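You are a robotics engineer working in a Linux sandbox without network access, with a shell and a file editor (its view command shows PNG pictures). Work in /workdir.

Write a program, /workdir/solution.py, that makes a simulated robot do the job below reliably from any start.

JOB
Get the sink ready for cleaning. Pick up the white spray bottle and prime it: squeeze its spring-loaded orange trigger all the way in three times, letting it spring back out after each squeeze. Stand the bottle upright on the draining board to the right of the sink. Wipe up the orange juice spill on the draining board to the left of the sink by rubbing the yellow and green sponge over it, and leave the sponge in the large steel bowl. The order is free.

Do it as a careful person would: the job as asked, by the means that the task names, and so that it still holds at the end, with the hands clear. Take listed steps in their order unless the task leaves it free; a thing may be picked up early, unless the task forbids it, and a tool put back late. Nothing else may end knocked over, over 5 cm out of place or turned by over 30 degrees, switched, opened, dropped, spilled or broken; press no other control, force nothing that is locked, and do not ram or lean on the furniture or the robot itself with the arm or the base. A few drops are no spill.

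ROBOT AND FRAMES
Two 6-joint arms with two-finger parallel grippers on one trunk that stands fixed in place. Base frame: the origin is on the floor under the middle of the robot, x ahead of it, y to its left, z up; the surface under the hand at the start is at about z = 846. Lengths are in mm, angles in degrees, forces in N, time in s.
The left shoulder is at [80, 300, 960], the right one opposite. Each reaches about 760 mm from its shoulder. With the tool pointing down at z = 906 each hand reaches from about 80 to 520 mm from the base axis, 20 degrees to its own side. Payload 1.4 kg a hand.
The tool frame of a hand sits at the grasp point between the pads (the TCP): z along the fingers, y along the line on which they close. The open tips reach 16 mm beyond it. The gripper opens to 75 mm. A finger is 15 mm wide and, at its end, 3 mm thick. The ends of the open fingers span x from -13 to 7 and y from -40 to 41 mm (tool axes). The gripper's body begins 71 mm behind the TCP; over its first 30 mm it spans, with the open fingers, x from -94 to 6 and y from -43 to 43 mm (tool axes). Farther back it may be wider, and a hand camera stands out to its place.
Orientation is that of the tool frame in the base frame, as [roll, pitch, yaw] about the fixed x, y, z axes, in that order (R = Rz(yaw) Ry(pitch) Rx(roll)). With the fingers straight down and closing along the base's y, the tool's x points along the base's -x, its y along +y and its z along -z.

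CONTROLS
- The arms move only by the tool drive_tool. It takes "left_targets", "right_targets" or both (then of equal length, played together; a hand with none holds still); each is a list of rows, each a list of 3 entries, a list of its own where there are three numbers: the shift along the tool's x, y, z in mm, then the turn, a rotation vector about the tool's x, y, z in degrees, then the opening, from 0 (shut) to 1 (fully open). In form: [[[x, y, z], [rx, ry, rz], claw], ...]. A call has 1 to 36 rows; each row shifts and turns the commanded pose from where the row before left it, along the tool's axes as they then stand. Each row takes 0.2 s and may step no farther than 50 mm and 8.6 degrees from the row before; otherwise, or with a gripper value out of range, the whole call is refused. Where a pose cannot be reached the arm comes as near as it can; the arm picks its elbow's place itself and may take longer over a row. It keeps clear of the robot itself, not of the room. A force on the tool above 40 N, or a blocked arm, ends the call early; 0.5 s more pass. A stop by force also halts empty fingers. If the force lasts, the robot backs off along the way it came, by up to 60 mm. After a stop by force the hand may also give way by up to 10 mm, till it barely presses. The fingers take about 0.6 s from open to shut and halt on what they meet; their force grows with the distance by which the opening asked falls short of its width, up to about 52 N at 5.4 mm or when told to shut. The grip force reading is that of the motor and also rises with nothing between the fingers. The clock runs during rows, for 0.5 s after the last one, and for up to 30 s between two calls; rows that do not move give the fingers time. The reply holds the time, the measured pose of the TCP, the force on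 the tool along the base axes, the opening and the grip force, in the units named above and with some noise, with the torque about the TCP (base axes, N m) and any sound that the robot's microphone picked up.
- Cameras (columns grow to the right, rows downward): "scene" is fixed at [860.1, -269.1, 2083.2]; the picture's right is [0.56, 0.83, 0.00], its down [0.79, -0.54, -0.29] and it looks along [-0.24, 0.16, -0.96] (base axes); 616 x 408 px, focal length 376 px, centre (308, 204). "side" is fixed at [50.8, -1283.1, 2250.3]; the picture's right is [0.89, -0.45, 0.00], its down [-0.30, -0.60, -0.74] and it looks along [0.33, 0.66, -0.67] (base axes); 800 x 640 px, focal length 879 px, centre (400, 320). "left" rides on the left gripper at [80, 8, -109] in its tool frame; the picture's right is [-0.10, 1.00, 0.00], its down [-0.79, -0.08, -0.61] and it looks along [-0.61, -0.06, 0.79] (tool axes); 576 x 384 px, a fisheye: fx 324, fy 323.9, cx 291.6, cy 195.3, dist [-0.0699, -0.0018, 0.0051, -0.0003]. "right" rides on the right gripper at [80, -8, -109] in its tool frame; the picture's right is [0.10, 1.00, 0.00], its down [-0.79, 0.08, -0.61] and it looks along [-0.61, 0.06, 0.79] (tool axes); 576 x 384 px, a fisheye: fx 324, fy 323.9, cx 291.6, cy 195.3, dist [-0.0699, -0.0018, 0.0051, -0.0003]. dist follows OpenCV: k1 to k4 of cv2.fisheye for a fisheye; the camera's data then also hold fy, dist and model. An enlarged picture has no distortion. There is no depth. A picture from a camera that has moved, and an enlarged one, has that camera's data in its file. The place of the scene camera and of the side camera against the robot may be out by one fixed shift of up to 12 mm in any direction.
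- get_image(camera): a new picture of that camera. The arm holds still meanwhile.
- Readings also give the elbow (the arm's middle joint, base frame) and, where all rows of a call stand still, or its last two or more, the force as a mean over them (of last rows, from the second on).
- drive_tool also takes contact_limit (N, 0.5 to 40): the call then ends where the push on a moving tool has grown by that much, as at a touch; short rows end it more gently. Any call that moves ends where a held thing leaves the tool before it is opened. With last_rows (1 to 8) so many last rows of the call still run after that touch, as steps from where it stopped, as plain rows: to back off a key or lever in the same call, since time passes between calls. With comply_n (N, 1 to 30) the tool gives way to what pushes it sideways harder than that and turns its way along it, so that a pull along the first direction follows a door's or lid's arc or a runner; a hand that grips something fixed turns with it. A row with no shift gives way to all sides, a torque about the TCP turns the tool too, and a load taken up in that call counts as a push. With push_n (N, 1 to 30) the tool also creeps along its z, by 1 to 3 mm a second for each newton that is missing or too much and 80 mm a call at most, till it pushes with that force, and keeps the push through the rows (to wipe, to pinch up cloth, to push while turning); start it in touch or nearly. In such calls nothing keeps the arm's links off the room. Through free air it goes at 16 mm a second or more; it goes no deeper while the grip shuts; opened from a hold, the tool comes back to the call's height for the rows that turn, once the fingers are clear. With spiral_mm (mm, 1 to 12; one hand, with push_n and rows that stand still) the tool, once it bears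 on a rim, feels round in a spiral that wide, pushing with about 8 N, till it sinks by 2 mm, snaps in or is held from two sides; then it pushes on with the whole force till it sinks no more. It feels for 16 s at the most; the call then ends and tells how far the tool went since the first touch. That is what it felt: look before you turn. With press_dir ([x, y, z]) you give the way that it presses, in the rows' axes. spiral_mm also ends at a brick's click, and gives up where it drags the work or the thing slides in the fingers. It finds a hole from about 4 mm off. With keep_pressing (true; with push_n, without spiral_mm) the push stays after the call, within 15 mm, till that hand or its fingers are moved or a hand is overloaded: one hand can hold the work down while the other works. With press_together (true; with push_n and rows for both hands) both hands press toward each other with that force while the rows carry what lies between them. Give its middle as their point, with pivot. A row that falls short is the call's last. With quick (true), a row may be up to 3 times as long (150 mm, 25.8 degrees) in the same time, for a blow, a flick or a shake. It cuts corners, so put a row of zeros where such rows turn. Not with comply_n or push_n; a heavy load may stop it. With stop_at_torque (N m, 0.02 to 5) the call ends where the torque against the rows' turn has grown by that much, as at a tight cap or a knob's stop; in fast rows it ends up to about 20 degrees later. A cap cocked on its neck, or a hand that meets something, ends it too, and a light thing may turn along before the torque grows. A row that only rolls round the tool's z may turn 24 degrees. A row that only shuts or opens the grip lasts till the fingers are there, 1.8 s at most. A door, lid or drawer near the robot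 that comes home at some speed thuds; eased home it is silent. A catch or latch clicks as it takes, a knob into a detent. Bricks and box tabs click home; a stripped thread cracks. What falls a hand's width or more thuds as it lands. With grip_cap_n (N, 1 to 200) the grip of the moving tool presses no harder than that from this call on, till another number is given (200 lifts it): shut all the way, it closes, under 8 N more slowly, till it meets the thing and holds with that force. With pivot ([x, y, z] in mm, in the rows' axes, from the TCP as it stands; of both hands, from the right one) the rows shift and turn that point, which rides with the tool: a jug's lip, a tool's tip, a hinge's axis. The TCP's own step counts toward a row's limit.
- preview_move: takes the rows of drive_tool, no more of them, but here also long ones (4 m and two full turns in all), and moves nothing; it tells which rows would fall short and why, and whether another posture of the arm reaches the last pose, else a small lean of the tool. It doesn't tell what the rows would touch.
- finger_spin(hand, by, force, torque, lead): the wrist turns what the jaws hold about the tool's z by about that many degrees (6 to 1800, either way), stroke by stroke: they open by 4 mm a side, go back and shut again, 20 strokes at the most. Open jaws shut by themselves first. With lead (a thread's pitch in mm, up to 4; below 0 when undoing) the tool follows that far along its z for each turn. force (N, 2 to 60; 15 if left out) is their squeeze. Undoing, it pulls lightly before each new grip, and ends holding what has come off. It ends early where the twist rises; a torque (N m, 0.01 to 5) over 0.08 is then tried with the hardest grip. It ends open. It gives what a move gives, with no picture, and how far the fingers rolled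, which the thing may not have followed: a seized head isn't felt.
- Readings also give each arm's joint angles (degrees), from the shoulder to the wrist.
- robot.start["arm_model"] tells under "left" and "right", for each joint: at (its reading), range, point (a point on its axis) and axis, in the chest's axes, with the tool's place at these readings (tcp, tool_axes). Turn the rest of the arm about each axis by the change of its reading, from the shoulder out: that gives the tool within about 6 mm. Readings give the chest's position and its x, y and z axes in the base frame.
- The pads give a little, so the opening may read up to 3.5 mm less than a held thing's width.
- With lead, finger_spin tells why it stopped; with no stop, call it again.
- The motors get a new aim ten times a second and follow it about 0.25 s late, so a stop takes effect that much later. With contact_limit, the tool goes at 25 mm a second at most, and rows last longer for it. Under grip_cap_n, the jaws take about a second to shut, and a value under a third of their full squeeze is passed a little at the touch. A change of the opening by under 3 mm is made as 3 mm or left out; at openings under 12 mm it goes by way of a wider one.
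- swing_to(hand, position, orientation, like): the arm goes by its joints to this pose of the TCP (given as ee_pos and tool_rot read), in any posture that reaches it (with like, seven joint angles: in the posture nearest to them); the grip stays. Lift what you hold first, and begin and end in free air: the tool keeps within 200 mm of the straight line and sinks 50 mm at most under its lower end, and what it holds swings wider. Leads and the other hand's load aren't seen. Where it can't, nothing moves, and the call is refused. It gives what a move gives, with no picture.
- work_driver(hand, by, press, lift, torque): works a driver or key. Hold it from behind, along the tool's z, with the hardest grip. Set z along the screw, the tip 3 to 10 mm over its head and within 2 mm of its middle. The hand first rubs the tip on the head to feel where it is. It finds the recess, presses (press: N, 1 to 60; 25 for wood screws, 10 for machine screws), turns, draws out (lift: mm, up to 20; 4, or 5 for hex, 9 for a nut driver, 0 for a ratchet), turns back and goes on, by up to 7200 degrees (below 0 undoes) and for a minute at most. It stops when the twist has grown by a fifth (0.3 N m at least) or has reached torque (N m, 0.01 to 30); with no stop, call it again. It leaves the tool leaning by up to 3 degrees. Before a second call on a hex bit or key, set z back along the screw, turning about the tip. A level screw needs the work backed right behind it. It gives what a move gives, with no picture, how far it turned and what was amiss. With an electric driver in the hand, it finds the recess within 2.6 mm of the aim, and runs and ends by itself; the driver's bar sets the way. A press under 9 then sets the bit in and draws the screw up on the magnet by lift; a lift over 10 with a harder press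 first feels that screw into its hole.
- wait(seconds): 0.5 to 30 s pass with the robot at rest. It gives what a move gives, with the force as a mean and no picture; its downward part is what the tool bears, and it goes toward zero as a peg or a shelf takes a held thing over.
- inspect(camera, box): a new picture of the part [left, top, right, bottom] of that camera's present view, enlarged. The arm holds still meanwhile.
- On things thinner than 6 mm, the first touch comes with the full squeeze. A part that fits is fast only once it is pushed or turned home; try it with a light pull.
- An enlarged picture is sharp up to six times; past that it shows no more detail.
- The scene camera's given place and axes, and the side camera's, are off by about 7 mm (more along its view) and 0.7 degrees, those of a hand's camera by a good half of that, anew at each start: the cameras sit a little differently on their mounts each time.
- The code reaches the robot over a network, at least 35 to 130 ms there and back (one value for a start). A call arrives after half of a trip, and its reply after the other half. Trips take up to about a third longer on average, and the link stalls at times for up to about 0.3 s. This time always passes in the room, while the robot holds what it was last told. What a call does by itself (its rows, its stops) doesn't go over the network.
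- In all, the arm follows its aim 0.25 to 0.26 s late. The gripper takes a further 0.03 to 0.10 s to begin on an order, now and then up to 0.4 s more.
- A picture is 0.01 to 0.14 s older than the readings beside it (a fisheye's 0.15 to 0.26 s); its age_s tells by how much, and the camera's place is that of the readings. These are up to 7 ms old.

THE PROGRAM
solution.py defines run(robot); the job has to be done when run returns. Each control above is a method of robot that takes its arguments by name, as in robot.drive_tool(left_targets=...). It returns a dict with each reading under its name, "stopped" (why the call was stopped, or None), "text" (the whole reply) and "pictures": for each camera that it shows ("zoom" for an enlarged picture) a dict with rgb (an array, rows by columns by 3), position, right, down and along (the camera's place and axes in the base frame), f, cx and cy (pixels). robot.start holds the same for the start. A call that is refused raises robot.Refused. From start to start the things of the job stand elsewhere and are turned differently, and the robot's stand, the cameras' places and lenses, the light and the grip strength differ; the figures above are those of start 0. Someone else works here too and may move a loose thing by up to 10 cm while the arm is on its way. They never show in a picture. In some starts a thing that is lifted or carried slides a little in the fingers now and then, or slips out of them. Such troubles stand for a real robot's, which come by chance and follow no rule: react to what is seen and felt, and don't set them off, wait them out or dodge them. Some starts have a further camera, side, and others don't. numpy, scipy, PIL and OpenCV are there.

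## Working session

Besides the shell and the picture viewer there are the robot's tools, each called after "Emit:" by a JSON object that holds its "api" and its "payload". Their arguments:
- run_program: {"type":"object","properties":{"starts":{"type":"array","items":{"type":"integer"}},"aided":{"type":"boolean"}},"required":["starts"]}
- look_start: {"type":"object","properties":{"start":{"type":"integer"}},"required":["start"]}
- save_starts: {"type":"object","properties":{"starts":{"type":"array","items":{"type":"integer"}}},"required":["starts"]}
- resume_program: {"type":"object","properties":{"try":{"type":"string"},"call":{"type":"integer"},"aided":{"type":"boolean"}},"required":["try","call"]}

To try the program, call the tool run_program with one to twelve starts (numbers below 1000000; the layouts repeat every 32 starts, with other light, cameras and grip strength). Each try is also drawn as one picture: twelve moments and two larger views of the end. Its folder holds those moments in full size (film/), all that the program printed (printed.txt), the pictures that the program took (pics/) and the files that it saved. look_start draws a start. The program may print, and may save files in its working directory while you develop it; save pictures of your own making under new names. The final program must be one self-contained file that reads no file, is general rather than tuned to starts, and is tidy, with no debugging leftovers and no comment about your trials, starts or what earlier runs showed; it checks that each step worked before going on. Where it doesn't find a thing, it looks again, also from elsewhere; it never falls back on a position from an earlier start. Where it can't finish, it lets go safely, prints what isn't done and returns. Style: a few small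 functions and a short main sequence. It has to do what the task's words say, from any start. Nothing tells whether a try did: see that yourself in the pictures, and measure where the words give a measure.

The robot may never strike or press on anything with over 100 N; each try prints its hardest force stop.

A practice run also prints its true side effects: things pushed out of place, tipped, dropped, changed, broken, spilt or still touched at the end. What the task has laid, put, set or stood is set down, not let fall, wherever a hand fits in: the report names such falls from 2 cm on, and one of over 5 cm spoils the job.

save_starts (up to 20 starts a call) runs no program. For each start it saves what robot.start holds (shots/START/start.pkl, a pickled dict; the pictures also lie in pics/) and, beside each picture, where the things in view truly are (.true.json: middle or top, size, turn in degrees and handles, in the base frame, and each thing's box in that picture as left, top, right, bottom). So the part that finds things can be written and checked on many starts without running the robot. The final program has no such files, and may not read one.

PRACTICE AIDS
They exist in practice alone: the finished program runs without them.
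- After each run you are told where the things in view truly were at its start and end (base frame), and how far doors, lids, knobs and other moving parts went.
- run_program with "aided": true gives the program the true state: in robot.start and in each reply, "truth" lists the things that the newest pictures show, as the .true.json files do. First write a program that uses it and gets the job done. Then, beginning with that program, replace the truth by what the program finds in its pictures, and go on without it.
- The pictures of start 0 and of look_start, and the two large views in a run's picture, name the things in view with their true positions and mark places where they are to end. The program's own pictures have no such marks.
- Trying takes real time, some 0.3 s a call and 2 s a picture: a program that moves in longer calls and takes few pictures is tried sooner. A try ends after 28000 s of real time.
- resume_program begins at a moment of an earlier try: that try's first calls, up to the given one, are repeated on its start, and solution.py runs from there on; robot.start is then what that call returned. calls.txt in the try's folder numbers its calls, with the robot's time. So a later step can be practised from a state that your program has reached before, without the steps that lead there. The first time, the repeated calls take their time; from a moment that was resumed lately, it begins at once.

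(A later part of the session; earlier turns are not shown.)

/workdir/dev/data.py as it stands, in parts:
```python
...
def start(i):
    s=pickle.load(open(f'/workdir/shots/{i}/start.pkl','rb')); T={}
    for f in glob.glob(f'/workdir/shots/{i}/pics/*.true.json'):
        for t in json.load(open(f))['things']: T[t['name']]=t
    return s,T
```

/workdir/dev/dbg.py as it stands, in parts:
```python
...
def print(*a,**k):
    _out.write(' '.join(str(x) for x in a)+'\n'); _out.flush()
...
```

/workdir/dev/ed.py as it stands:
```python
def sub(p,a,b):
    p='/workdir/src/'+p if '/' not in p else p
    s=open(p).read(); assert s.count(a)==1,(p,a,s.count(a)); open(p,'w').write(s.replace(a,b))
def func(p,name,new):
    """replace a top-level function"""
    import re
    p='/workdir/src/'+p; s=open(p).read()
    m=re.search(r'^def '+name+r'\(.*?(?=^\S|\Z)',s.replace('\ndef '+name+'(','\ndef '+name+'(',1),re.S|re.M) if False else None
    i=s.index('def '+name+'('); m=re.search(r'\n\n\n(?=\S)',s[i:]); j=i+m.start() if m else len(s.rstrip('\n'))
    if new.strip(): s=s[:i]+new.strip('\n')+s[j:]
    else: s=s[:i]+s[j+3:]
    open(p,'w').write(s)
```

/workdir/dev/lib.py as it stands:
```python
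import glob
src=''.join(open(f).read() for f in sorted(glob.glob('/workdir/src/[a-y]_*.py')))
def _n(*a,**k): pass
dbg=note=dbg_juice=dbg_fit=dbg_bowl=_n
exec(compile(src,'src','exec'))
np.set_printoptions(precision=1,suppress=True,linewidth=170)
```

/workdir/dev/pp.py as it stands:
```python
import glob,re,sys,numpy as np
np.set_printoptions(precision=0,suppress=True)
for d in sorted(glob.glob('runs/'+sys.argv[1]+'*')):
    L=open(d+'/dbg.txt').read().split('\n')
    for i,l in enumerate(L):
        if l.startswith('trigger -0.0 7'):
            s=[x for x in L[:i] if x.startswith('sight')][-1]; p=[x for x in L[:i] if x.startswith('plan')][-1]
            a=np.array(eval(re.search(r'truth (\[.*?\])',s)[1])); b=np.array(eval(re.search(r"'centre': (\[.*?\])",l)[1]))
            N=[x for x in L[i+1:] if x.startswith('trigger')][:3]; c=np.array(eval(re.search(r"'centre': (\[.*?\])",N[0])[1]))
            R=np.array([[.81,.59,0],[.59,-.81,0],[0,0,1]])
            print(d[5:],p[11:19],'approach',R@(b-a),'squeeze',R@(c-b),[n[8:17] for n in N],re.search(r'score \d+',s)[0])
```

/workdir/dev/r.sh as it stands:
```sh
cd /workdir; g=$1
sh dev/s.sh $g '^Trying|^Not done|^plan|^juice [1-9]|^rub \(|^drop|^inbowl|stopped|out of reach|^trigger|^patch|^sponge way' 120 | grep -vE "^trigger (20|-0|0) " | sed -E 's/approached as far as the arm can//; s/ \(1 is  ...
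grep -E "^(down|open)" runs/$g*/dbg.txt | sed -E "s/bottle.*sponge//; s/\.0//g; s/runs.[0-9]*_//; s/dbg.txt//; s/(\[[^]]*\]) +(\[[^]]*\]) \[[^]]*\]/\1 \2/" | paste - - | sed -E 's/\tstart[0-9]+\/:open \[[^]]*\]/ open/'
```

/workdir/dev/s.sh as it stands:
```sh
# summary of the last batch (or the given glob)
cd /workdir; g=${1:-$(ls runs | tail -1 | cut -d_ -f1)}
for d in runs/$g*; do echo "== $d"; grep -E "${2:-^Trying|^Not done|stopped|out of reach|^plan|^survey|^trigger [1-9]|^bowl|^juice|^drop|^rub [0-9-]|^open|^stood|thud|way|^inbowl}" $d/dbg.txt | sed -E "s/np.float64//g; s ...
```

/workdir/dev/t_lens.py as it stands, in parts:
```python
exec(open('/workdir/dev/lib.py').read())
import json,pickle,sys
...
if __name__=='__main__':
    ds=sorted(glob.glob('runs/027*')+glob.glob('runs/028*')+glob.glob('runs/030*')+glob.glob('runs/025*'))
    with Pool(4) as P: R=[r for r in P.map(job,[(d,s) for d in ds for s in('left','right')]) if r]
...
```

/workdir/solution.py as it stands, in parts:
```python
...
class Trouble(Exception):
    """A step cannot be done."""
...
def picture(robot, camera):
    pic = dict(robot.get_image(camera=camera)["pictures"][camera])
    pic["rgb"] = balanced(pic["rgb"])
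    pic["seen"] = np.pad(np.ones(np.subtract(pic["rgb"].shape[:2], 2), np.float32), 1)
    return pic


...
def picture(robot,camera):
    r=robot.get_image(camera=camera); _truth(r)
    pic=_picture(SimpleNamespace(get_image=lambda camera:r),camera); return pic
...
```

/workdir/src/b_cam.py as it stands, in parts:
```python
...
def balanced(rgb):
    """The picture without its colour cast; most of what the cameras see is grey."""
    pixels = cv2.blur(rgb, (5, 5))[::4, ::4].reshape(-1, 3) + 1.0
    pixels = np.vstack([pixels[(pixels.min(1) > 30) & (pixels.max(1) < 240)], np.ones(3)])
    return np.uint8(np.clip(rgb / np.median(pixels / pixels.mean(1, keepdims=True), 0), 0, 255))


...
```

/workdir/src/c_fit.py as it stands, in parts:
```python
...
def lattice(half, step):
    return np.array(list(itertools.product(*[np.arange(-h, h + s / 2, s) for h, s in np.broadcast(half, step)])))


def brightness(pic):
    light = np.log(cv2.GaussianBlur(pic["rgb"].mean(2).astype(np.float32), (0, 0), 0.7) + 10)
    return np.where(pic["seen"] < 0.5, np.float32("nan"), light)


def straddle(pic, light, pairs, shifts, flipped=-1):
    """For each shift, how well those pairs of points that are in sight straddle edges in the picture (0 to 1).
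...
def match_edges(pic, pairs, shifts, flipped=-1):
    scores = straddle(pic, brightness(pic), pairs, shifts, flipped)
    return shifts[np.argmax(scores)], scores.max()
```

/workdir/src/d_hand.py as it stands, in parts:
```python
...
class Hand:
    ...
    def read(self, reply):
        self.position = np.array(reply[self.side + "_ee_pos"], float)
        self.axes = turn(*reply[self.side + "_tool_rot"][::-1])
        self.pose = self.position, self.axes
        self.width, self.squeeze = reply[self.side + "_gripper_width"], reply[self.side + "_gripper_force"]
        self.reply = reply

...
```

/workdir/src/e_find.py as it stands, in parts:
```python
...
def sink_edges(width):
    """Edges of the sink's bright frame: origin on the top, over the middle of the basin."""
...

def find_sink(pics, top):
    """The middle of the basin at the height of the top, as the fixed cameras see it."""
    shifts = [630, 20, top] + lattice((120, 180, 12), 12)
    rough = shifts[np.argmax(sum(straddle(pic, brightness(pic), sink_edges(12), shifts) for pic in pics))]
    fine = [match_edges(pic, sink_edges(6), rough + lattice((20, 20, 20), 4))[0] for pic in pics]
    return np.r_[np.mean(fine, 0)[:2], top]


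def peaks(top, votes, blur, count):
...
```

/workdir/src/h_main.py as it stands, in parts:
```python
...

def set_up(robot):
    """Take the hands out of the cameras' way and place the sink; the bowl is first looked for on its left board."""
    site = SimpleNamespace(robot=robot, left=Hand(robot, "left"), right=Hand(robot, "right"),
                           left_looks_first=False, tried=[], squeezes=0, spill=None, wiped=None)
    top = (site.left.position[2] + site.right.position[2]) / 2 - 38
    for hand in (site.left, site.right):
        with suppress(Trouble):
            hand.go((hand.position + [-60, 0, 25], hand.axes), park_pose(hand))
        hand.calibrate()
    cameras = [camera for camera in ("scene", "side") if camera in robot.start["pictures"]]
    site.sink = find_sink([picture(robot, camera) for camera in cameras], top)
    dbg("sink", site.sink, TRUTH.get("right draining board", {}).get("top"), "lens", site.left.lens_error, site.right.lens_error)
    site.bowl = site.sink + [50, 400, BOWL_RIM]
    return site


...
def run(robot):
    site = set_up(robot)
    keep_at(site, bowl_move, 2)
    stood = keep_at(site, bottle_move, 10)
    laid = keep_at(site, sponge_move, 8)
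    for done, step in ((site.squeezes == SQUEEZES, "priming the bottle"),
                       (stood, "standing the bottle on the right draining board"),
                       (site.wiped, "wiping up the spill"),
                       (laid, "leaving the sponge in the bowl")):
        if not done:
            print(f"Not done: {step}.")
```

Emit:
{"api": "run_program", "payload": {"starts": [158,129,161,102,148,143,103,144], "aided": true}}

```text
start 158: the program ran to its end; ended at 232 s after 137 calls; force stops 0; side effects: none; picture: runs/035_start158/film.png
truly, at the start (base frame, mm): spray bottle middle [589.0, -129.0, 832.0], turned 152.0 degrees; spray bottle trigger middle [622.0, -146.0, 922.0], turned to -0.0 degrees (shut 0.0, open 20.0); right draining board top [605.0, -435.0, 846.0], turned -90.0 degrees; sponge middle [394.0, 422.0, 863.0]; large steel bowl middle [675.0, 371.0, 919.0], turned -90.0 degrees; black cupboard door middle [321.0, 231.0, 473.0], turned to 0.0 degrees (shut 0.0, open 92.0); white cupboard door middle [321.0, -311.0, 473.0], turned to 0.0 degrees (shut 0.0, open 110.0); stop cock middle [203.0, 552.0, 1160.0], turned to 90.0 degrees (shut 0.0, open 90.0)
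truly, at the end (base frame, mm): spray bottle middle [538.0, -412.0, 981.0], turned 180.0 degrees; spray bottle trigger middle [574.0, -413.0, 1072.0], turned to -0.0 degrees (shut 0.0, open 20.0); right draining board top [605.0, -435.0, 846.0], turned -90.0 degrees; sponge middle [725.0, 368.0, 871.0]; large steel bowl middle [675.0, 371.0, 919.0], turned -90.0 degrees
truly, parts that move: spray bottle trigger turns from 0 (shut) to 20 (open) degrees: -0 at the start, -0 to 20 on the way, -0 at the end; black cupboard door turns from 0 (shut) to 92 (open) degrees: 0 at the start, 0 to 0 on the way, 0 at the end; white cupboard door turns from 0 (shut) to 110 (open) degrees: 0 at the start, 0 to 0 on the way, 0 at the end; stop cock turns from 0 (shut) to 90 (open) degrees: 90 at the start, 90 to 90 on the way, 90 at the end; tap lever turns from 0 (shut) to 90 (open) degrees: 0 at the start, 0 to 0 on the way, 0 at the end

start 129: the program ran to its end; ended at 293 s after 170 calls; force stops 0; side effects: none; picture: runs/035_start129/film.png
truly, at the start (base frame, mm): spray bottle middle [457.0, 8.0, 832.0], turned 90.0 degrees; spray bottle trigger middle [457.0, -28.0, 922.0], turned to -0.0 degrees (shut 0.0, open 20.0); right draining board top [605.0, -435.0, 846.0], turned -90.0 degrees; sponge middle [376.0, 363.0, 862.0]; large steel bowl middle [675.0, 371.0, 919.0], turned -90.0 degrees; stop cock middle [203.0, 552.0, 1160.0], turned to 90.0 degrees (shut 0.0, open 90.0); black cupboard door middle [321.0, 231.0, 473.0], turned to 0.0 degrees (shut 0.0, open 92.0); white cupboard door middle [321.0, -311.0, 473.0], turned to 0.0 degrees (shut 0.0, open 110.0)
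truly, at the end (base frame, mm): spray bottle middle [511.0, -431.0, 981.0], turned 178.0 degrees; spray bottle trigger middle [547.0, -432.0, 1072.0], turned to -0.0 degrees (shut 0.0, open 20.0); right draining board top [605.0, -435.0, 846.0], turned -90.0 degrees; sponge middle [729.0, 374.0, 871.0]; large steel bowl middle [675.0, 371.0, 919.0], turned -90.0 degrees; stop cock middle [203.0, 552.0, 1160.0], turned to 90.0 degrees (shut 0.0, open 90.0)
truly, parts that move: spray bottle trigger turns from 0 (shut) to 20 (open) degrees: -0 at the start, -0 to 20 on the way, -0 at the end; stop cock turns from 0 (shut) to 90 (open) degrees: 90 at the start, 90 to 90 on the way, 90 at the end; black cupboard door turns from 0 (shut) to 92 (open) degrees: 0 at the start, 0 to 0 on the way, 0 at the end; white cupboard door turns from 0 (shut) to 110 (open) degrees: 0 at the start, 0 to 0 on the way, 0 at the end

start 161: the program ran to its end; ended at 302 s after 171 calls; force stops 0; side effects: none; picture: runs/035_start161/film.png
truly, at the start (base frame, mm): spray bottle middle [457.0, 8.0, 832.0], turned 90.0 degrees; spray bottle trigger middle [457.0, -28.0, 922.0], turned to -0.0 degrees (shut 0.0, open 20.0); right draining board top [605.0, -435.0, 846.0], turned -90.0 degrees; sponge middle [376.0, 363.0, 862.0]; large steel bowl middle [675.0, 371.0, 919.0], turned -90.0 degrees; stop cock middle [203.0, 552.0, 1160.0], turned to 90.0 degrees (shut 0.0, open 90.0); black cupboard door middle [321.0, 231.0, 473.0], turned to 0.0 degrees (shut 0.0, open 92.0); white cupboard door middle [321.0, -311.0, 473.0], turned to 0.0 degrees (shut 0.0, open 110.0)
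truly, at the end (base frame, mm): spray bottle middle [526.0, -429.0, 981.0], turned 179.0 degrees; spray bottle trigger middle [563.0, -430.0, 1072.0], turned to -0.0 degrees (shut 0.0, open 20.0); right draining board top [605.0, -435.0, 846.0], turned -90.0 degrees; sponge middle [732.0, 363.0, 871.0]; large steel bowl middle [675.0, 371.0, 919.0], turned -90.0 degrees; stop cock middle [203.0, 552.0, 1160.0], turned to 90.0 degrees (shut 0.0, open 90.0)
truly, parts that move: spray bottle trigger turns from 0 (shut) to 20 (open) degrees: -0 at the start, -0 to 20 on the way, -0 at the end; stop cock turns from 0 (shut) to 90 (open) degrees: 90 at the start, 90 to 90 on the way, 90 at the end; black cupboard door turns from 0 (shut) to 92 (open) degrees: 0 at the start, 0 to 0 on the way, 0 at the end; white cupboard door turns from 0 (shut) to 110 (open) degrees: 0 at the start, 0 to 0 on the way, 0 at the end; tap lever turns from 0 (shut) to 90 (open) degrees: 0 at the start, 0 to 0 on the way, 0 at the end

start 102: the program ran to its end; ended at 221 s after 139 calls; force stops 0; side effects: none; picture: runs/035_start102/film.png
truly, at the start (base frame, mm): spray bottle middle [580.0, -54.0, 832.0], turned 138.0 degrees; spray bottle trigger middle [607.0, -78.0, 922.0], turned to -0.0 degrees (shut 0.0, open 20.0); right draining board top [605.0, -435.0, 846.0], turned -90.0 degrees; sponge middle [397.0, 443.0, 863.0]; large steel bowl middle [675.0, 371.0, 919.0], turned -90.0 degrees; black cupboard door middle [321.0, 231.0, 473.0], turned to 0.0 degrees (shut 0.0, open 92.0); white cupboard door middle [321.0, -311.0, 473.0], turned to 0.0 degrees (shut 0.0, open 110.0); stop cock middle [203.0, 552.0, 1160.0], turned to 90.0 degrees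 (shut 0.0, open 90.0)
truly, at the end (base frame, mm): spray bottle middle [513.0, -421.0, 981.0], turned 180.0 degrees; spray bottle trigger middle [550.0, -422.0, 1072.0], turned to -0.0 degrees (shut 0.0, open 20.0); right draining board top [605.0, -435.0, 846.0], turned -90.0 degrees; sponge middle [735.0, 365.0, 872.0]; large steel bowl middle [675.0, 371.0, 919.0], turned -90.0 degrees
truly, parts that move: spray bottle trigger turns from 0 (shut) to 20 (open) degrees: -0 at the start, -0 to 20 on the way, -0 at the end; black cupboard door turns from 0 (shut) to 92 (open) degrees: 0 at the start, 0 to 0 on the way, 0 at the end; white cupboard door turns from 0 (shut) to 110 (open) degrees: 0 at the start, 0 to 0 on the way, 0 at the end; stop cock turns from 0 (shut) to 90 (open) degrees: 90 at the start, 90 to 90 on the way, 90 at the end; tap lever turns from 0 (shut) to 90 (open) degrees: 0 at the start, 0 to 0 on the way, 0 at the end

start 148: the program ran to its end; ended at 343 s after 195 calls; force stops 0; side effects: none; picture: runs/035_start148/film.png
truly, at the start (base frame, mm): spray bottle middle [559.0, 3.0, 832.0], turned 104.0 degrees; spray bottle trigger middle [567.0, -33.0, 922.0], turned to -0.0 degrees (shut 0.0, open 20.0); right draining board top [655.0, -385.0, 846.0], turned -90.0 degrees; sponge middle [445.0, 423.0, 863.0]; large steel bowl middle [725.0, 421.0, 919.0], turned -90.0 degrees; white cupboard door middle [371.0, -261.0, 473.0], turned to 0.0 degrees (shut 0.0, open 110.0); black cupboard door middle [371.0, 281.0, 473.0], turned to 0.0 degrees (shut 0.0, open 92.0); stop cock middle [253.0, 602.0, 1160.0], turned to 90.0 degrees (shut 0.0, open 90.0)
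truly, at the end (base frame, mm): spray bottle middle [577.0, -380.0, 981.0], turned -178.0 degrees; spray bottle trigger middle [614.0, -379.0, 1072.0], turned to -0.0 degrees (shut 0.0, open 20.0); right draining board top [655.0, -385.0, 846.0], turned -90.0 degrees; sponge middle [747.0, 394.0, 866.0]; large steel bowl middle [725.0, 421.0, 919.0], turned -90.0 degrees; stop cock middle [253.0, 602.0, 1160.0], turned to 90.0 degrees (shut 0.0, open 90.0)
truly, parts that move: spray bottle trigger turns from 0 (shut) to 20 (open) degrees: -0 at the start, -0 to 20 on the way, -0 at the end; white cupboard door turns from 0 (shut) to 110 (open) degrees: 0 at the start, 0 to 0 on the way, 0 at the end; black cupboard door turns from 0 (shut) to 92 (open) degrees: 0 at the start, 0 to 0 on the way, 0 at the end; stop cock turns from 0 (shut) to 90 (open) degrees: 90 at the start, 90 to 90 on the way, 90 at the end; tap lever turns from 0 (shut) to 90 (open) degrees: 0 at the start, 0 to 0 on the way, 0 at the end

start 143: the program ran to its end; ended at 303 s after 173 calls; force stops 0; side effects: none; picture: runs/035_start143/film.png
truly, at the start (base frame, mm): spray bottle middle [499.0, 104.0, 832.0], turned 52.0 degrees; spray bottle trigger middle [477.0, 75.0, 922.0], turned to -0.0 degrees (shut 0.0, open 20.0); right draining board top [605.0, -335.0, 846.0], turned -90.0 degrees; sponge middle [394.0, 462.0, 863.0]; large steel bowl middle [670.0, 477.0, 919.0], turned 92.0 degrees; black cupboard door middle [321.0, 331.0, 473.0], turned to 0.0 degrees (shut 0.0, open 92.0); white cupboard door middle [321.0, -211.0, 473.0], turned to 0.0 degrees (shut 0.0, open 110.0)
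truly, at the end (base frame, mm): spray bottle middle [527.0, -303.0, 981.0], turned 179.0 degrees; spray bottle trigger middle [563.0, -303.0, 1072.0], turned to -0.0 degrees (shut 0.0, open 20.0); right draining board top [605.0, -335.0, 846.0], turned -90.0 degrees; sponge middle [719.0, 448.0, 872.0]; large steel bowl middle [670.0, 477.0, 919.0], turned 92.0 degrees; stop cock middle [203.0, 652.0, 1160.0], turned to 90.0 degrees (shut 0.0, open 90.0)
truly, parts that move: spray bottle trigger turns from 0 (shut) to 20 (open) degrees: -0 at the start, -0 to 20 on the way, -0 at the end; black cupboard door turns from 0 (shut) to 92 (open) degrees: 0 at the start, 0 to 0 on the way, 0 at the end; white cupboard door turns from 0 (shut) to 110 (open) degrees: 0 at the start, 0 to 0 on the way, 0 at the end; stop cock turns from 0 (shut) to 90 (open) degrees: 90 at the start, 90 to 90 on the way, 90 at the end; tap lever turns from 0 (shut) to 90 (open) degrees: 0 at the start, 0 to 0 on the way, 0 at the end

start 103: the program ran to its end; ended at 309 s after 171 calls; force stops 0; side effects: none; picture: runs/035_start103/film.png
truly, at the start (base frame, mm): spray bottle middle [639.0, 94.0, 832.0], turned -21.0 degrees; spray bottle trigger middle [604.0, 107.0, 922.0], turned to -0.0 degrees (shut 0.0, open 20.0); right draining board top [605.0, -335.0, 846.0], turned -90.0 degrees; sponge middle [397.0, 567.0, 864.0]; large steel bowl middle [675.0, 471.0, 919.0], turned -90.0 degrees; black cupboard door middle [321.0, 331.0, 473.0], turned to 0.0 degrees (shut 0.0, open 92.0); white cupboard door middle [321.0, -211.0, 473.0], turned to 0.0 degrees (shut 0.0, open 110.0)
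truly, at the end (base frame, mm): spray bottle middle [534.0, -318.0, 981.0], turned 179.0 degrees; spray bottle trigger middle [570.0, -318.0, 1072.0], turned to -0.0 degrees (shut 0.0, open 20.0); right draining board top [605.0, -335.0, 846.0], turned -90.0 degrees; sponge middle [732.0, 480.0, 872.0]; large steel bowl middle [675.0, 471.0, 919.0], turned -90.0 degrees; stop cock middle [203.0, 652.0, 1160.0], turned to 90.0 degrees (shut 0.0, open 90.0)
truly, parts that move: spray bottle trigger turns from 0 (shut) to 20 (open) degrees: -0 at the start, -0 to 20 on the way, -0 at the end; black cupboard door turns from 0 (shut) to 92 (open) degrees: 0 at the start, 0 to 0 on the way, 0 at the end; white cupboard door turns from 0 (shut) to 110 (open) degrees: 0 at the start, 0 to 0 on the way, 0 at the end; stop cock turns from 0 (shut) to 90 (open) degrees: 90 at the start, 90 to 90 on the way, 90 at the end; tap lever turns from 0 (shut) to 90 (open) degrees: 0 at the start, 0 to 0 on the way, 0 at the end

start 144: the program ran to its end; ended at 299 s after 171 calls; force stops 0; side effects: none; picture: runs/035_start144/film.png
truly, at the start (base frame, mm): spray bottle middle [602.0, 108.0, 832.0], turned -6.0 degrees; spray bottle trigger middle [565.0, 112.0, 922.0], turned to -0.0 degrees (shut 0.0, open 20.0); right draining board top [605.0, -285.0, 846.0], turned -90.0 degrees; sponge middle [398.0, 599.0, 863.0]; large steel bowl middle [675.0, 521.0, 919.0], turned -90.0 degrees; black cupboard door middle [321.0, 381.0, 473.0], turned to 0.0 degrees (shut 0.0, open 92.0); white cupboard door middle [321.0, -161.0, 473.0], turned to 0.0 degrees (shut 0.0, open 110.0)
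truly, at the end (base frame, mm): spray bottle middle [520.0, -293.0, 981.0], turned -179.0 degrees; spray bottle trigger middle [556.0, -292.0, 1072.0], turned to -0.0 degrees (shut 0.0, open 20.0); right draining board top [605.0, -285.0, 846.0], turned -90.0 degrees; sponge middle [741.0, 527.0, 873.0]; large steel bowl middle [675.0, 521.0, 919.0], turned -90.0 degrees; stop cock middle [203.0, 702.0, 1160.0], turned to 90.0 degrees (shut 0.0, open 90.0)
truly, parts that move: spray bottle trigger turns from 0 (shut) to 20 (open) degrees: -0 at the start, -0 to 20 on the way, -0 at the end; black cupboard door turns from 0 (shut) to 92 (open) degrees: 0 at the start, 0 to 0 on the way, 0 at the end; white cupboard door turns from 0 (shut) to 110 (open) degrees: 0 at the start, 0 to 0 on the way, 0 at the end; stop cock turns from 0 (shut) to 90 (open) degrees: 90 at the start, 90 to 90 on the way, 90 at the end; tap lever turns from 0 (shut) to 90 (open) degrees: 0 at the start, 0 to 0 on the way, 0 at the end; socket switch turns from -9 (shut) to 9 (open) degrees: -9 at the start, -9 to -9 on the way, -9 at the end
```

```bash
cd /workdir && python3 dev/pp.py 035; grep -h '^lens' runs/035*/dbg.txt; sh dev/r.sh 035 | cut -c1-220
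```

```text
035_start102 (12, 30) approach [1. 1. 1.] squeeze [2. 0. 1.] ['20.0 50.5', '20.0 50.2', '20.0 49.9'] score 1200
035_start103 (-12, 40 approach [0. 0. 1.] squeeze [2. 1. 1.] ['20.0 52.2', '20.0 52.2', '20.0 52.2'] score 1099
035_start129 (0, 40)  approach [ 1. -1.  0.] squeeze [2. 1. 1.] ['20.0 51.5', '20.0 52.0', '20.0 52.0'] score 1289
035_start143 (0, 35)  approach [1. 1. 0.] squeeze [ 1. -0.  1.] ['20.0 53.8', '20.0 54.0', '20.0 54.0'] score 1216
035_start144 (-12, 40 approach [0. 0. 0.] squeeze [2. 3. 1.] ['20.0 52.1', '20.0 52.1', '20.0 51.8'] score 1197
035_start148 (0, 35)  approach [1. 1. 0.] squeeze [2. 0. 1.] ['20.0 50.9', '20.0 50.9', '20.0 50.8'] score 1220
035_start158 (0, 40)  approach [0. 1. 0.] squeeze [2. 1. 1.] ['20.0 52.1', '20.0 52.1', '20.0 52.1'] score 1194
035_start161 (0, 40)  approach [0. 0. 0.] squeeze [2. 0. 1.] ['20.0 51.1', '20.0 51.1', '20.0 51.1'] score 1122
lens left [ 4.8  1.5 -2.5] 0.62
lens right [ 2.1 -3.9 -2. ] 0.7
lens left [-0.3 -0.6 -2. ] 0.76
lens right [ 0.6 -2.7 -1. ] 0.68
lens left [-3.3 -2.4 10.5] 0.64
lens right [-4.2 -0.  -3. ] 0.7
lens left [-1.2  2.7 -2. ] 0.77
lens right [ 3.3  0.3 -2.5] 0.73
lens left [-0.9  1.5  5.5] 0.69
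lens right [ 3.9  0.6 -5.5] 0.76
lens left [ 1.2  2.7 -0. ] 0.62
lens right [ 2.7 -1.8  3.5] 0.72
lens left [-1.2  0.9  5.5] 0.6
lens right [-2.4 -3.6  3. ] 0.68
lens left [ 1.2  1.5 -3.5] 0.61
lens right [-0.3  0.3 -5. ] 0.72

runs/035_start102|plan right (12, 30) 36 11.2|plan right (12, 30) 36 16.4|sponge way 63 54 -14 0 23|juice 2276|juice 3784|rub (10, 35) 17.6|patch [ 0. -3. 0. 0. 0.] 0.5 0.4|drop [ 29.9 2.9 -93.4] [(9, 87), (6, 75), (7, 4
runs/035_start103|plan left (180, 35) 90 38.3|plan left (180, 35) 90 35.8|plan right (-12, 40) 36 32.9|plan right (-12, 40) 36 29.1|sponge way 96 54 -14 0 34|juice 3496|juice 3220|rub (10, 30) 15.7|patch [ 0. -3. 0. 0. 0
runs/035_start129|plan left (0, 22) 6 9.4|plan left (0, 22) 6 9.3|plan right (0, 40) 36 47.2|plan right (0, 40) 36 51.8|sponge way 87 54 -14 0 37|juice 1580|juice 3484|rub (0, 20) 15.9|patch [ 0. -3. 0. 0. 0.] 0.5 0.3|dr
runs/035_start143|plan left (168, 30) 84 12.1| l t39 ['left hand out of reach, : row 10 (row 10: joint 4 at its end (1 is at the shoul|plan left (168, 30) 84 13.0|plan right (0, 35) 36 24.7|plan right (0, 35) 36 24.9|spo
runs/035_start144|plan left (180, 40) 90 38.9|plan left (180, 40) 90 55.8|plan right (-12, 40) 36 29.4|plan right (-12, 40) 36 23.3|sponge way -10 54 -14 0 31|juice 3036|juice 3420|rub (0, 20) 26.1|patch [0. 0. 0. 0. 0.]
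runs/035_start148|plan left (0, 22) 12 16.6|plan left (0, 22) 12 18.1|plan right (0, 35) 36 54.3|plan right (0, 35) 36 55.6|sponge way -11 54 -14 0 46|juice 2592|juice 3772|rub (10, 40) 18.7|juice 380|juice 224|rub (0, 2
runs/035_start158|plan right (0, 35) 36 27.2|plan right (0, 40) 36 21.0|sponge way 33 54 -14 0 32|juice 1344|juice 3628|rub (10, 20) 18.3|patch [ 0. -3. 0. 0. 0.] 0.5 0.4|drop [ 29.9 2.5 -93.4] [(9, 108), (6, 75), (7, 43
runs/035_start161|plan left (0, 22) 6 9.3|plan left (0, 22) 6 8.8|plan right (0, 40) 36 51.5|plan right (0, 40) 36 57.1|sponge way 88 54 -14 0 35|juice 2408|juice 3324|rub (20, 25) 14.5|patch [ 0. -3. 0. 0. 0.] 0.5 0.3|d
start102/:down [714.3 363.5 892.7] [732, 371, 877] bowl [[675, 371, 919], 0] open [735, 366, 872] bowl [[675, 371, 919], 0]
start103/:down [709.9 472.6 895.3] [734, 473, 879] bowl [[675, 471, 919], 0] open [732, 480, 872] bowl [[675, 471, 919], 0]
start129/:down [710.8 366.2 889.7] [728, 361, 877] bowl [[675, 371, 919], 0] open [729, 374, 871] bowl [[675, 371, 919], 0]
start143/:down [698.  446.4 894.9] [717, 436, 885] bowl [[670, 477, 919], 0] open [719, 448, 872] bowl [[670, 477, 919], 0]
start144/:down [718.7 517.2 903.1] [727, 537, 902] bowl [[675, 521, 919], 0] open [741, 527, 873] bowl [[675, 521, 919], 0]
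start148/:down [771.6 434.8 905.7] [780, 391, 883] bowl [[725, 421, 919], 0] open [764, 398, 881] bowl [[725, 421, 919], 0]
start158/:down [712.2 357.6 894.4] [727, 356, 877] bowl [[675, 371, 919], 0] open [725, 368, 871] bowl [[675, 371, 919], 0]
start161/:down [709.  363.2 896.2] [729, 372, 882] bowl [[675, 371, 919], 0] open [732, 363, 871] bowl [[675, 371, 919], 0]
```

```bash
cd /workdir && ls runs/035_start158/pics | head -24 | tr '\n' ' '; cat > dev/t_sink2.py <<'P'
exec(open('/workdir/dev/lib.py').read())
import json,re
def load(f):
    j=json.load(open(f[:-3]+'json')); p={k:(np.array(v) if isinstance(v,list) else v) for k,v in j.items()}
    p['rgb']=balanced(cv2.imread(f)[...,::-1].copy()); p['seen']=np.pad(np.ones(np.subtract(p['rgb'].shape[:2],2),np.float32),1); return p
def fs(pics,top):
    shifts = [630, 20, top] + lattice((120, 180, 12), 12)
    sc=np.mean([straddle(pic, brightness(pic), sink_edges(12), shifts) for pic in pics],0); rough = shifts[np.argmax(sc)]
    fine = [match_edges(pic, sink_edges(6), rough + lattice((20, 20, 20), 4)) for pic in pics]
    far=np.linalg.norm(shifts-rough,axis=1)>70
    return np.mean([f[0] for f in fine],0)[:2],round(sc.max(),2),round(sc[far].max(),2),[round(f[1],2) for f in fine]
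for d in sorted(glob.glob('runs/025*')+glob.glob('runs/027*')+glob.glob('runs/028*')+glob.glob('runs/030*')):
    t=open(d+'/dbg.txt').read(); m=re.search(r'^sink \[(.*?)\] (\[.*?\])',t,re.M); top=float(m[1].split()[2]); tr=np.array(eval(m[2]))[:2]+[0,385]
    P={c:load(f[1]) for c in('scene','side','left','right') if len(f:=sorted(glob.glob(f'{d}/pics/*_{c}.png')))>1}
    out=[]
    for cs in (('scene','side'),('left','right')):
        r=fs([P[c] for c in cs if c in P],top); out+=[r[0]-tr,*r[1:]]
    print(d[5:],*out)
P
time python3 dev/t_sink2.py
```

```text
000_left.json 000_left.png 000_right.json 000_right.png 000_scene.json 000_scene.png 000_side.json 000_side.png 003_left.json 003_left.png 007_right.json 007_right.png 008_scene.json 008_scene.png 009_side.json 009_side.png 012_left.json 012_left.png 017_right.json 017_right.png 022_right.json 022_right.png 027_right.json 027_right.png 025_start17 [5. 8.] 0.56 0.4 [np.float64(0.66), np.float64(0.66)] [  9. -12.] 0.42 0.28 [np.float64(0.41), np.float64(0.6)]
025_start18 [-1.  2.] 0.74 0.54 [np.float64(0.74), np.float64(0.83)] [ -9. -12.] 0.39 0.34 [np.float64(0.38), np.float64(0.43)]
025_start22 [-19.  -4.] 0.6 0.45 [np.float64(0.5), np.float64(0.71)] [  1. -14.] 0.35 0.25 [np.float64(0.5), np.float64(0.33)]
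025_start23 [-5. -2.] 0.68 0.48 [np.float64(0.76), np.float64(0.66)] [-59.   0.] 0.3 0.16 [np.float64(0.22), np.float64(0.25)]
025_start24 [13. -6.] 0.73 0.6 [np.float64(0.79)] [-1.  2.] 0.31 0.27 [np.float64(0.35), np.float64(0.43)]
025_start27 [-1.  8.] 0.64 0.48 [np.float64(0.76), np.float64(0.65)] [  3. -16.] 0.31 0.23 [np.float64(0.24), np.float64(0.38)]
025_start28 [ 9. -2.] 0.6 0.43 [np.float64(0.58)] [ 15. -10.] 0.34 0.24 [np.float64(0.31), np.float64(0.23)]
025_start30 [-17.  18.] 0.62 0.5 [np.float64(0.59), np.float64(0.75)] [-13.   2.] 0.41 0.31 [np.float64(0.35), np.float64(0.53)]
025_start39 [-5. 10.] 0.5 0.37 [np.float64(0.5), np.float64(0.6)] [-35. -10.] 0.27 0.17 [np.float64(0.21), np.float64(0.31)]
027_start100 [-5.  2.] 0.75 0.51 [np.float64(0.8), np.float64(0.78)] [  5. -24.] 0.31 0.22 [np.float64(0.27), np.float64(0.33)]
027_start101 [ 3. 12.] 0.65 0.46 [np.float64(0.73), np.float64(0.77)] [-3.  0.] 0.35 0.3 [np.float64(0.48), np.float64(0.32)]
027_start102 [-7.  2.] 0.6 0.35 [np.float64(0.69), np.float64(0.7)] [-11.   4.] 0.36 0.27 [np.float64(0.35), np.float64(0.34)]
027_start103 [ 9. -4.] 0.62 0.46 [np.float64(0.41), np.float64(0.74)] [-19. -16.] 0.25 0.19 [np.float64(0.2), np.float64(0.32)]
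027_start106 [1. 8.] 0.6 0.38 [np.float64(0.74), np.float64(0.73)] [  7. -26.] 0.46 0.3 [np.float64(0.41), np.float64(0.47)]
027_start108 [-5. -2.] 0.69 0.5 [np.float64(0.75), np.float64(0.77)] [-13. -12.] 0.24 0.22 [np.float64(0.2), np.float64(0.26)]
027_start109 [5. 0.] 0.59 0.47 [np.float64(0.78), np.float64(0.77)] [-13. -32.] 0.27 0.25 [np.float64(0.38), np.float64(0.24)]
027_start41 [11. -2.] 0.57 0.4 [np.float64(0.71), np.float64(0.64)] [ 5. 10.] 0.37 0.25 [np.float64(0.37), np.float64(0.35)]
027_start60 [-9.  8.] 0.53 0.36 [np.float64(0.8), np.float64(0.39)] [ 15. -10.] 0.37 0.27 [np.float64(0.3), np.float64(0.24)]
027_start66 [ 9. -2.] 0.7 0.48 [np.float64(0.77), np.float64(0.75)] [ 7. -4.] 0.28 0.22 [np.float64(0.36), np.float64(0.21)]
028_start128 [1. 0.] 0.71 0.56 [np.float64(0.7), np.float64(0.81)] [-29. -10.] 0.38 0.28 [np.float64(0.41), np.float64(0.42)]
028_start129 [ -9. -10.] 0.68 0.55 [np.float64(0.68), np.float64(0.83)] [-11.  12.] 0.45 0.37 [np.float64(0.35), np.float64(0.48)]
028_start131 [-7.  2.] 0.65 0.45 [np.float64(0.69), np.float64(0.65)] [ 11. -12.] 0.42 0.31 [np.float64(0.37), np.float64(0.31)]
028_start136 [-5. -2.] 0.63 0.46 [np.float64(0.78), np.float64(0.71)] [-37.  16.] 0.31 0.25 [np.float64(0.22), np.float64(0.43)]
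028_start142 [-11.  -2.] 0.61 0.46 [np.float64(0.76), np.float64(0.67)] [-21.  16.] 0.34 0.25 [np.float64(0.31), np.float64(0.28)]
028_start143 [-3. 18.] 0.55 0.36 [np.float64(0.72), np.float64(0.52)] [ 7. -6.] 0.33 0.27 [np.float64(0.41), np.float64(0.37)]
028_start144 [ 1. -8.] 0.5 0.34 [np.float64(0.67), np.float64(0.55)] [ -3. -10.] 0.31 0.18 [np.float64(0.16), np.float64(0.43)]
028_start145 [17. -6.] 0.56 0.39 [np.float64(0.75), np.float64(0.64)] [ 5. -4.] 0.4 0.25 [np.float64(0.4), np.float64(0.52)]
028_start147 [-3. -6.] 0.58 0.38 [np.float64(0.63), np.float64(0.59)] [-137.   16.] 0.22 0.21 [np.float64(0.12), np.float64(0.34)]
028_start148 [5. 0.] 0.61 0.42 [np.float64(0.69), np.float64(0.83)] [ -1. -16.] 0.38 0.25 [np.float64(0.4), np.float64(0.45)]
030_start142 [-11.  -2.] 0.61 0.46 [np.float64(0.76), np.float64(0.67)] [-21.  16.] 0.33 0.26 [np.float64(0.31), np.float64(0.26)]
030_start143 [-3. 18.] 0.55 0.36 [np.float64(0.72), np.float64(0.51)] [ 7. -8.] 0.34 0.27 [np.float64(0.41), np.float64(0.38)]
030_start149 [7. 4.] 0.64 0.39 [np.float64(0.69), np.float64(0.83)] [3. 2.] 0.26 0.25 [np.float64(0.29), np.float64(0.41)]
030_start151 [ 9. -4.] 0.73 0.59 [np.float64(0.75), np.float64(0.73)] [-71.  -8.] 0.3 0.23 [np.float64(0.24), np.float64(0.26)]
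030_start152 [9. 0.] 0.69 0.48 [np.float64(0.76), np.float64(0.79)] [-9. 14.] 0.32 0.3 [np.float64(0.33), np.float64(0.46)]
030_start153 [ 3. -4.] 0.39 0.31 [np.float64(0.78), np.float64(0.69)] [-69.  12.] 0.26 0.23 [np.float64(0.18), np.float64(0.4)]
030_start154 [-5.  0.] 0.46 0.33 [np.float64(0.64), np.float64(0.67)] [-27. -20.] 0.25 0.23 [np.float64(0.36), np.float64(0.19)]
030_start155 [-9. -4.] 0.71 0.48 [np.float64(0.68), np.float64(0.79)] [-15.  12.] 0.26 0.22 [np.float64(0.28), np.float64(0.31)]
030_start158 [15. 12.] 0.48 0.38 [np.float64(0.82), np.float64(0.54)] [-9.  6.] 0.38 0.29 [np.float64(0.3), np.float64(0.41)]
030_start161 [ 9. -4.] 0.75 0.54 [np.float64(0.79), np.float64(0.82)] [-9. -2.] 0.41 0.33 [np.float64(0.3), np.float64(0.46)]
real	0m46.017s
user	0m39.916s
sys	0m7.554s
```

```bash
cd /workdir && python3 - <<'P'
exec(open('dev/ed.py').read())
func('e_find.py','find_sink','''
def find_sink(pics, top):
    """How well the sink's frame matches the pictures, and the middle of its basin at the height of the top."""
    shifts = [630, 20, top] + lattice((120, 180, 12), 12)
    rough = shifts[np.argmax(sum(straddle(pic, brightness(pic), sink_edges(12), shifts) for pic in pics))]
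    places, scores = zip(*(match_edges(pic, sink_edges(6), rough + lattice((20, 20, 20), 4)) for pic in pics))
    return max(scores), np.r_[np.mean(places, 0)[:2], top]
''')
sub('h_main.py','def set_up(robot):','''def survey_sink(robot, top):
    """Place the sink with the fixed cameras; if they do not show it well, look again with the hands' cameras too."""
    fixed = [camera for camera in ("scene", "side") if camera in robot.start["pictures"]]
    for cameras in (fixed, fixed + ["left", "right"]):
        score, sink = find_sink([picture(robot, camera) for camera in cameras], top)
        if score > 0.33:
            return sink
    raise Trouble("the sink is not seen")


def set_up(robot):''')
sub('h_main.py','''    cameras = [camera for camera in ("scene", "side") if camera in robot.start["pictures"]]
    site.sink = find_sink([picture(robot, camera) for camera in cameras], top)
''','''    site.sink = survey_sink(robot, top)
''')
sub('h_main.py','''    site = set_up(robot)
''','''    try:
        site = set_up(robot)
    except Trouble as trouble:
        print(f"Nothing is done: {trouble}.")
        return
''')
P
sh dev/final.sh; tail -75 solution.py; grep -nE '#' solution.py | cut -c1-150
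```

```text
1099 lines
    """One move with the sponge: shift it for a better grip, or wipe and lay it in the bowl. True if it is there."""
    if site.wiped is not None and any(shows_sponge(site, pic) for pic in bowl_views(site)):
        return True
    sighting = survey_bowl(site)
    grip = take_sponge(site, *survey_sponge(site))
    if handy(*grip[1:]):
        site.wiped = site.wiped or wipe(site, grip)
        check_bowl(site, *sighting)
        lay_sponge(site)
    else:
        shift_sponge(site, *grip)
    return False


# ---------------------------------------------------------------- the job

def survey_sink(robot, top):
    """Place the sink with the fixed cameras; if they do not show it well, look again with the hands' cameras too."""
    fixed = [camera for camera in ("scene", "side") if camera in robot.start["pictures"]]
    for cameras in (fixed, fixed + ["left", "right"]):
        score, sink = find_sink([picture(robot, camera) for camera in cameras], top)
        if score > 0.33:
            return sink
    raise Trouble("the sink is not seen")


def set_up(robot):
    """Take the hands out of the cameras' way and place the sink; the bowl is first looked for on its left board."""
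    site = SimpleNamespace(robot=robot, left=Hand(robot, "left"), right=Hand(robot, "right"),
                           left_looks_first=False, tried=[], squeezes=0, spill=None, wiped=None)
    top = (site.left.position[2] + site.right.position[2]) / 2 - 38
    for hand in (site.left, site.right):
        with suppress(Trouble):
            hand.go((hand.position + [-60, 0, 25], hand.axes), park_pose(hand))
        hand.calibrate()
    site.sink = survey_sink(robot, top)
    site.bowl = site.sink + [50, 400, BOWL_RIM]
    return site


def bowl_move(site):
    survey_bowl(site)
    return True


def keep_at(site, move, tries):
    """Repeat a move till it finds its work done; after any trouble, let go and look afresh."""
    for _ in range(tries):
        try:
            if move(site):
                for hand in (site.left, site.right):
                    park(site, hand)
                return True
        except Trouble as trouble:
            print(f"Trying again: {trouble}.")
            for hand in (site.left, site.right):
                let_go(site, hand)
    return False


def run(robot):
    try:
        site = set_up(robot)
    except Trouble as trouble:
        print(f"Nothing is done: {trouble}.")
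        return
    keep_at(site, bowl_move, 2)
    stood = keep_at(site, bottle_move, 10)
    laid = keep_at(site, sponge_move, 8)
    for done, step in ((site.squeezes == SQUEEZES, "priming the bottle"),
                       (stood, "standing the bottle on the right draining board"),
                       (site.wiped, "wiping up the spill"),
                       (laid, "leaving the sponge in the bowl")):
        if not done:
            print(f"Not done: {step}.")
23:# ---------------------------------------------------------------- geometry
67:# ---------------------------------------------------------------- shapes of the things
69:# The bottle as convex parts: origin in the collar, x toward the nozzle.
82:COLLAR = 220.0  # the collar's height over the bottle's foot
83:BOTTLE_WEIGHT = 7.5  # N
85:# The sponge on each of its four long sides: origin in its middle, x along its length.
89:# The bowl's wall as radius and height under its rim.
93:# The face of a finger that grips, as x and z of the tool.
96:# Balls that cover the hand: x, y, z of the tool and radius.
102:# The sink, from the middle of its basin at the height of the draining boards.
108:# ---------------------------------------------------------------- pictures
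311:# ---------------------------------------------------------------- the arms
548:# ---------------------------------------------------------------- finding things
636:# ---------------------------------------------------------------- the bottle
638:HEAD = np.array([0.0, 0.0, 36.0])  # where the holding hand grips, in the bottle's axes
639:PINCH = np.array([15.5, 3.0, -25.0])  # where the other hand closes on trigger and neck
640:SPRAY_YAW = 36.0  # where the nozzle points while priming: across the basin, away from both arms
641:SPRAY_LIFT = 76.0  # how high over the basin's floor the bottle is primed
788:        full = 40 < width < (56 if "click" in hand.reply["text"] else 53)  # it clicks well before its stop
822:# ---------------------------------------------------------------- the sponge
824:SPONGE_FORCE = 6.0  # N, of the fingers
825:RUB_FORCE = 5.0  # N, on the board
826:DROP = 4  # fewer points of juice than this are grain
1038:# ---------------------------------------------------------------- the job
```

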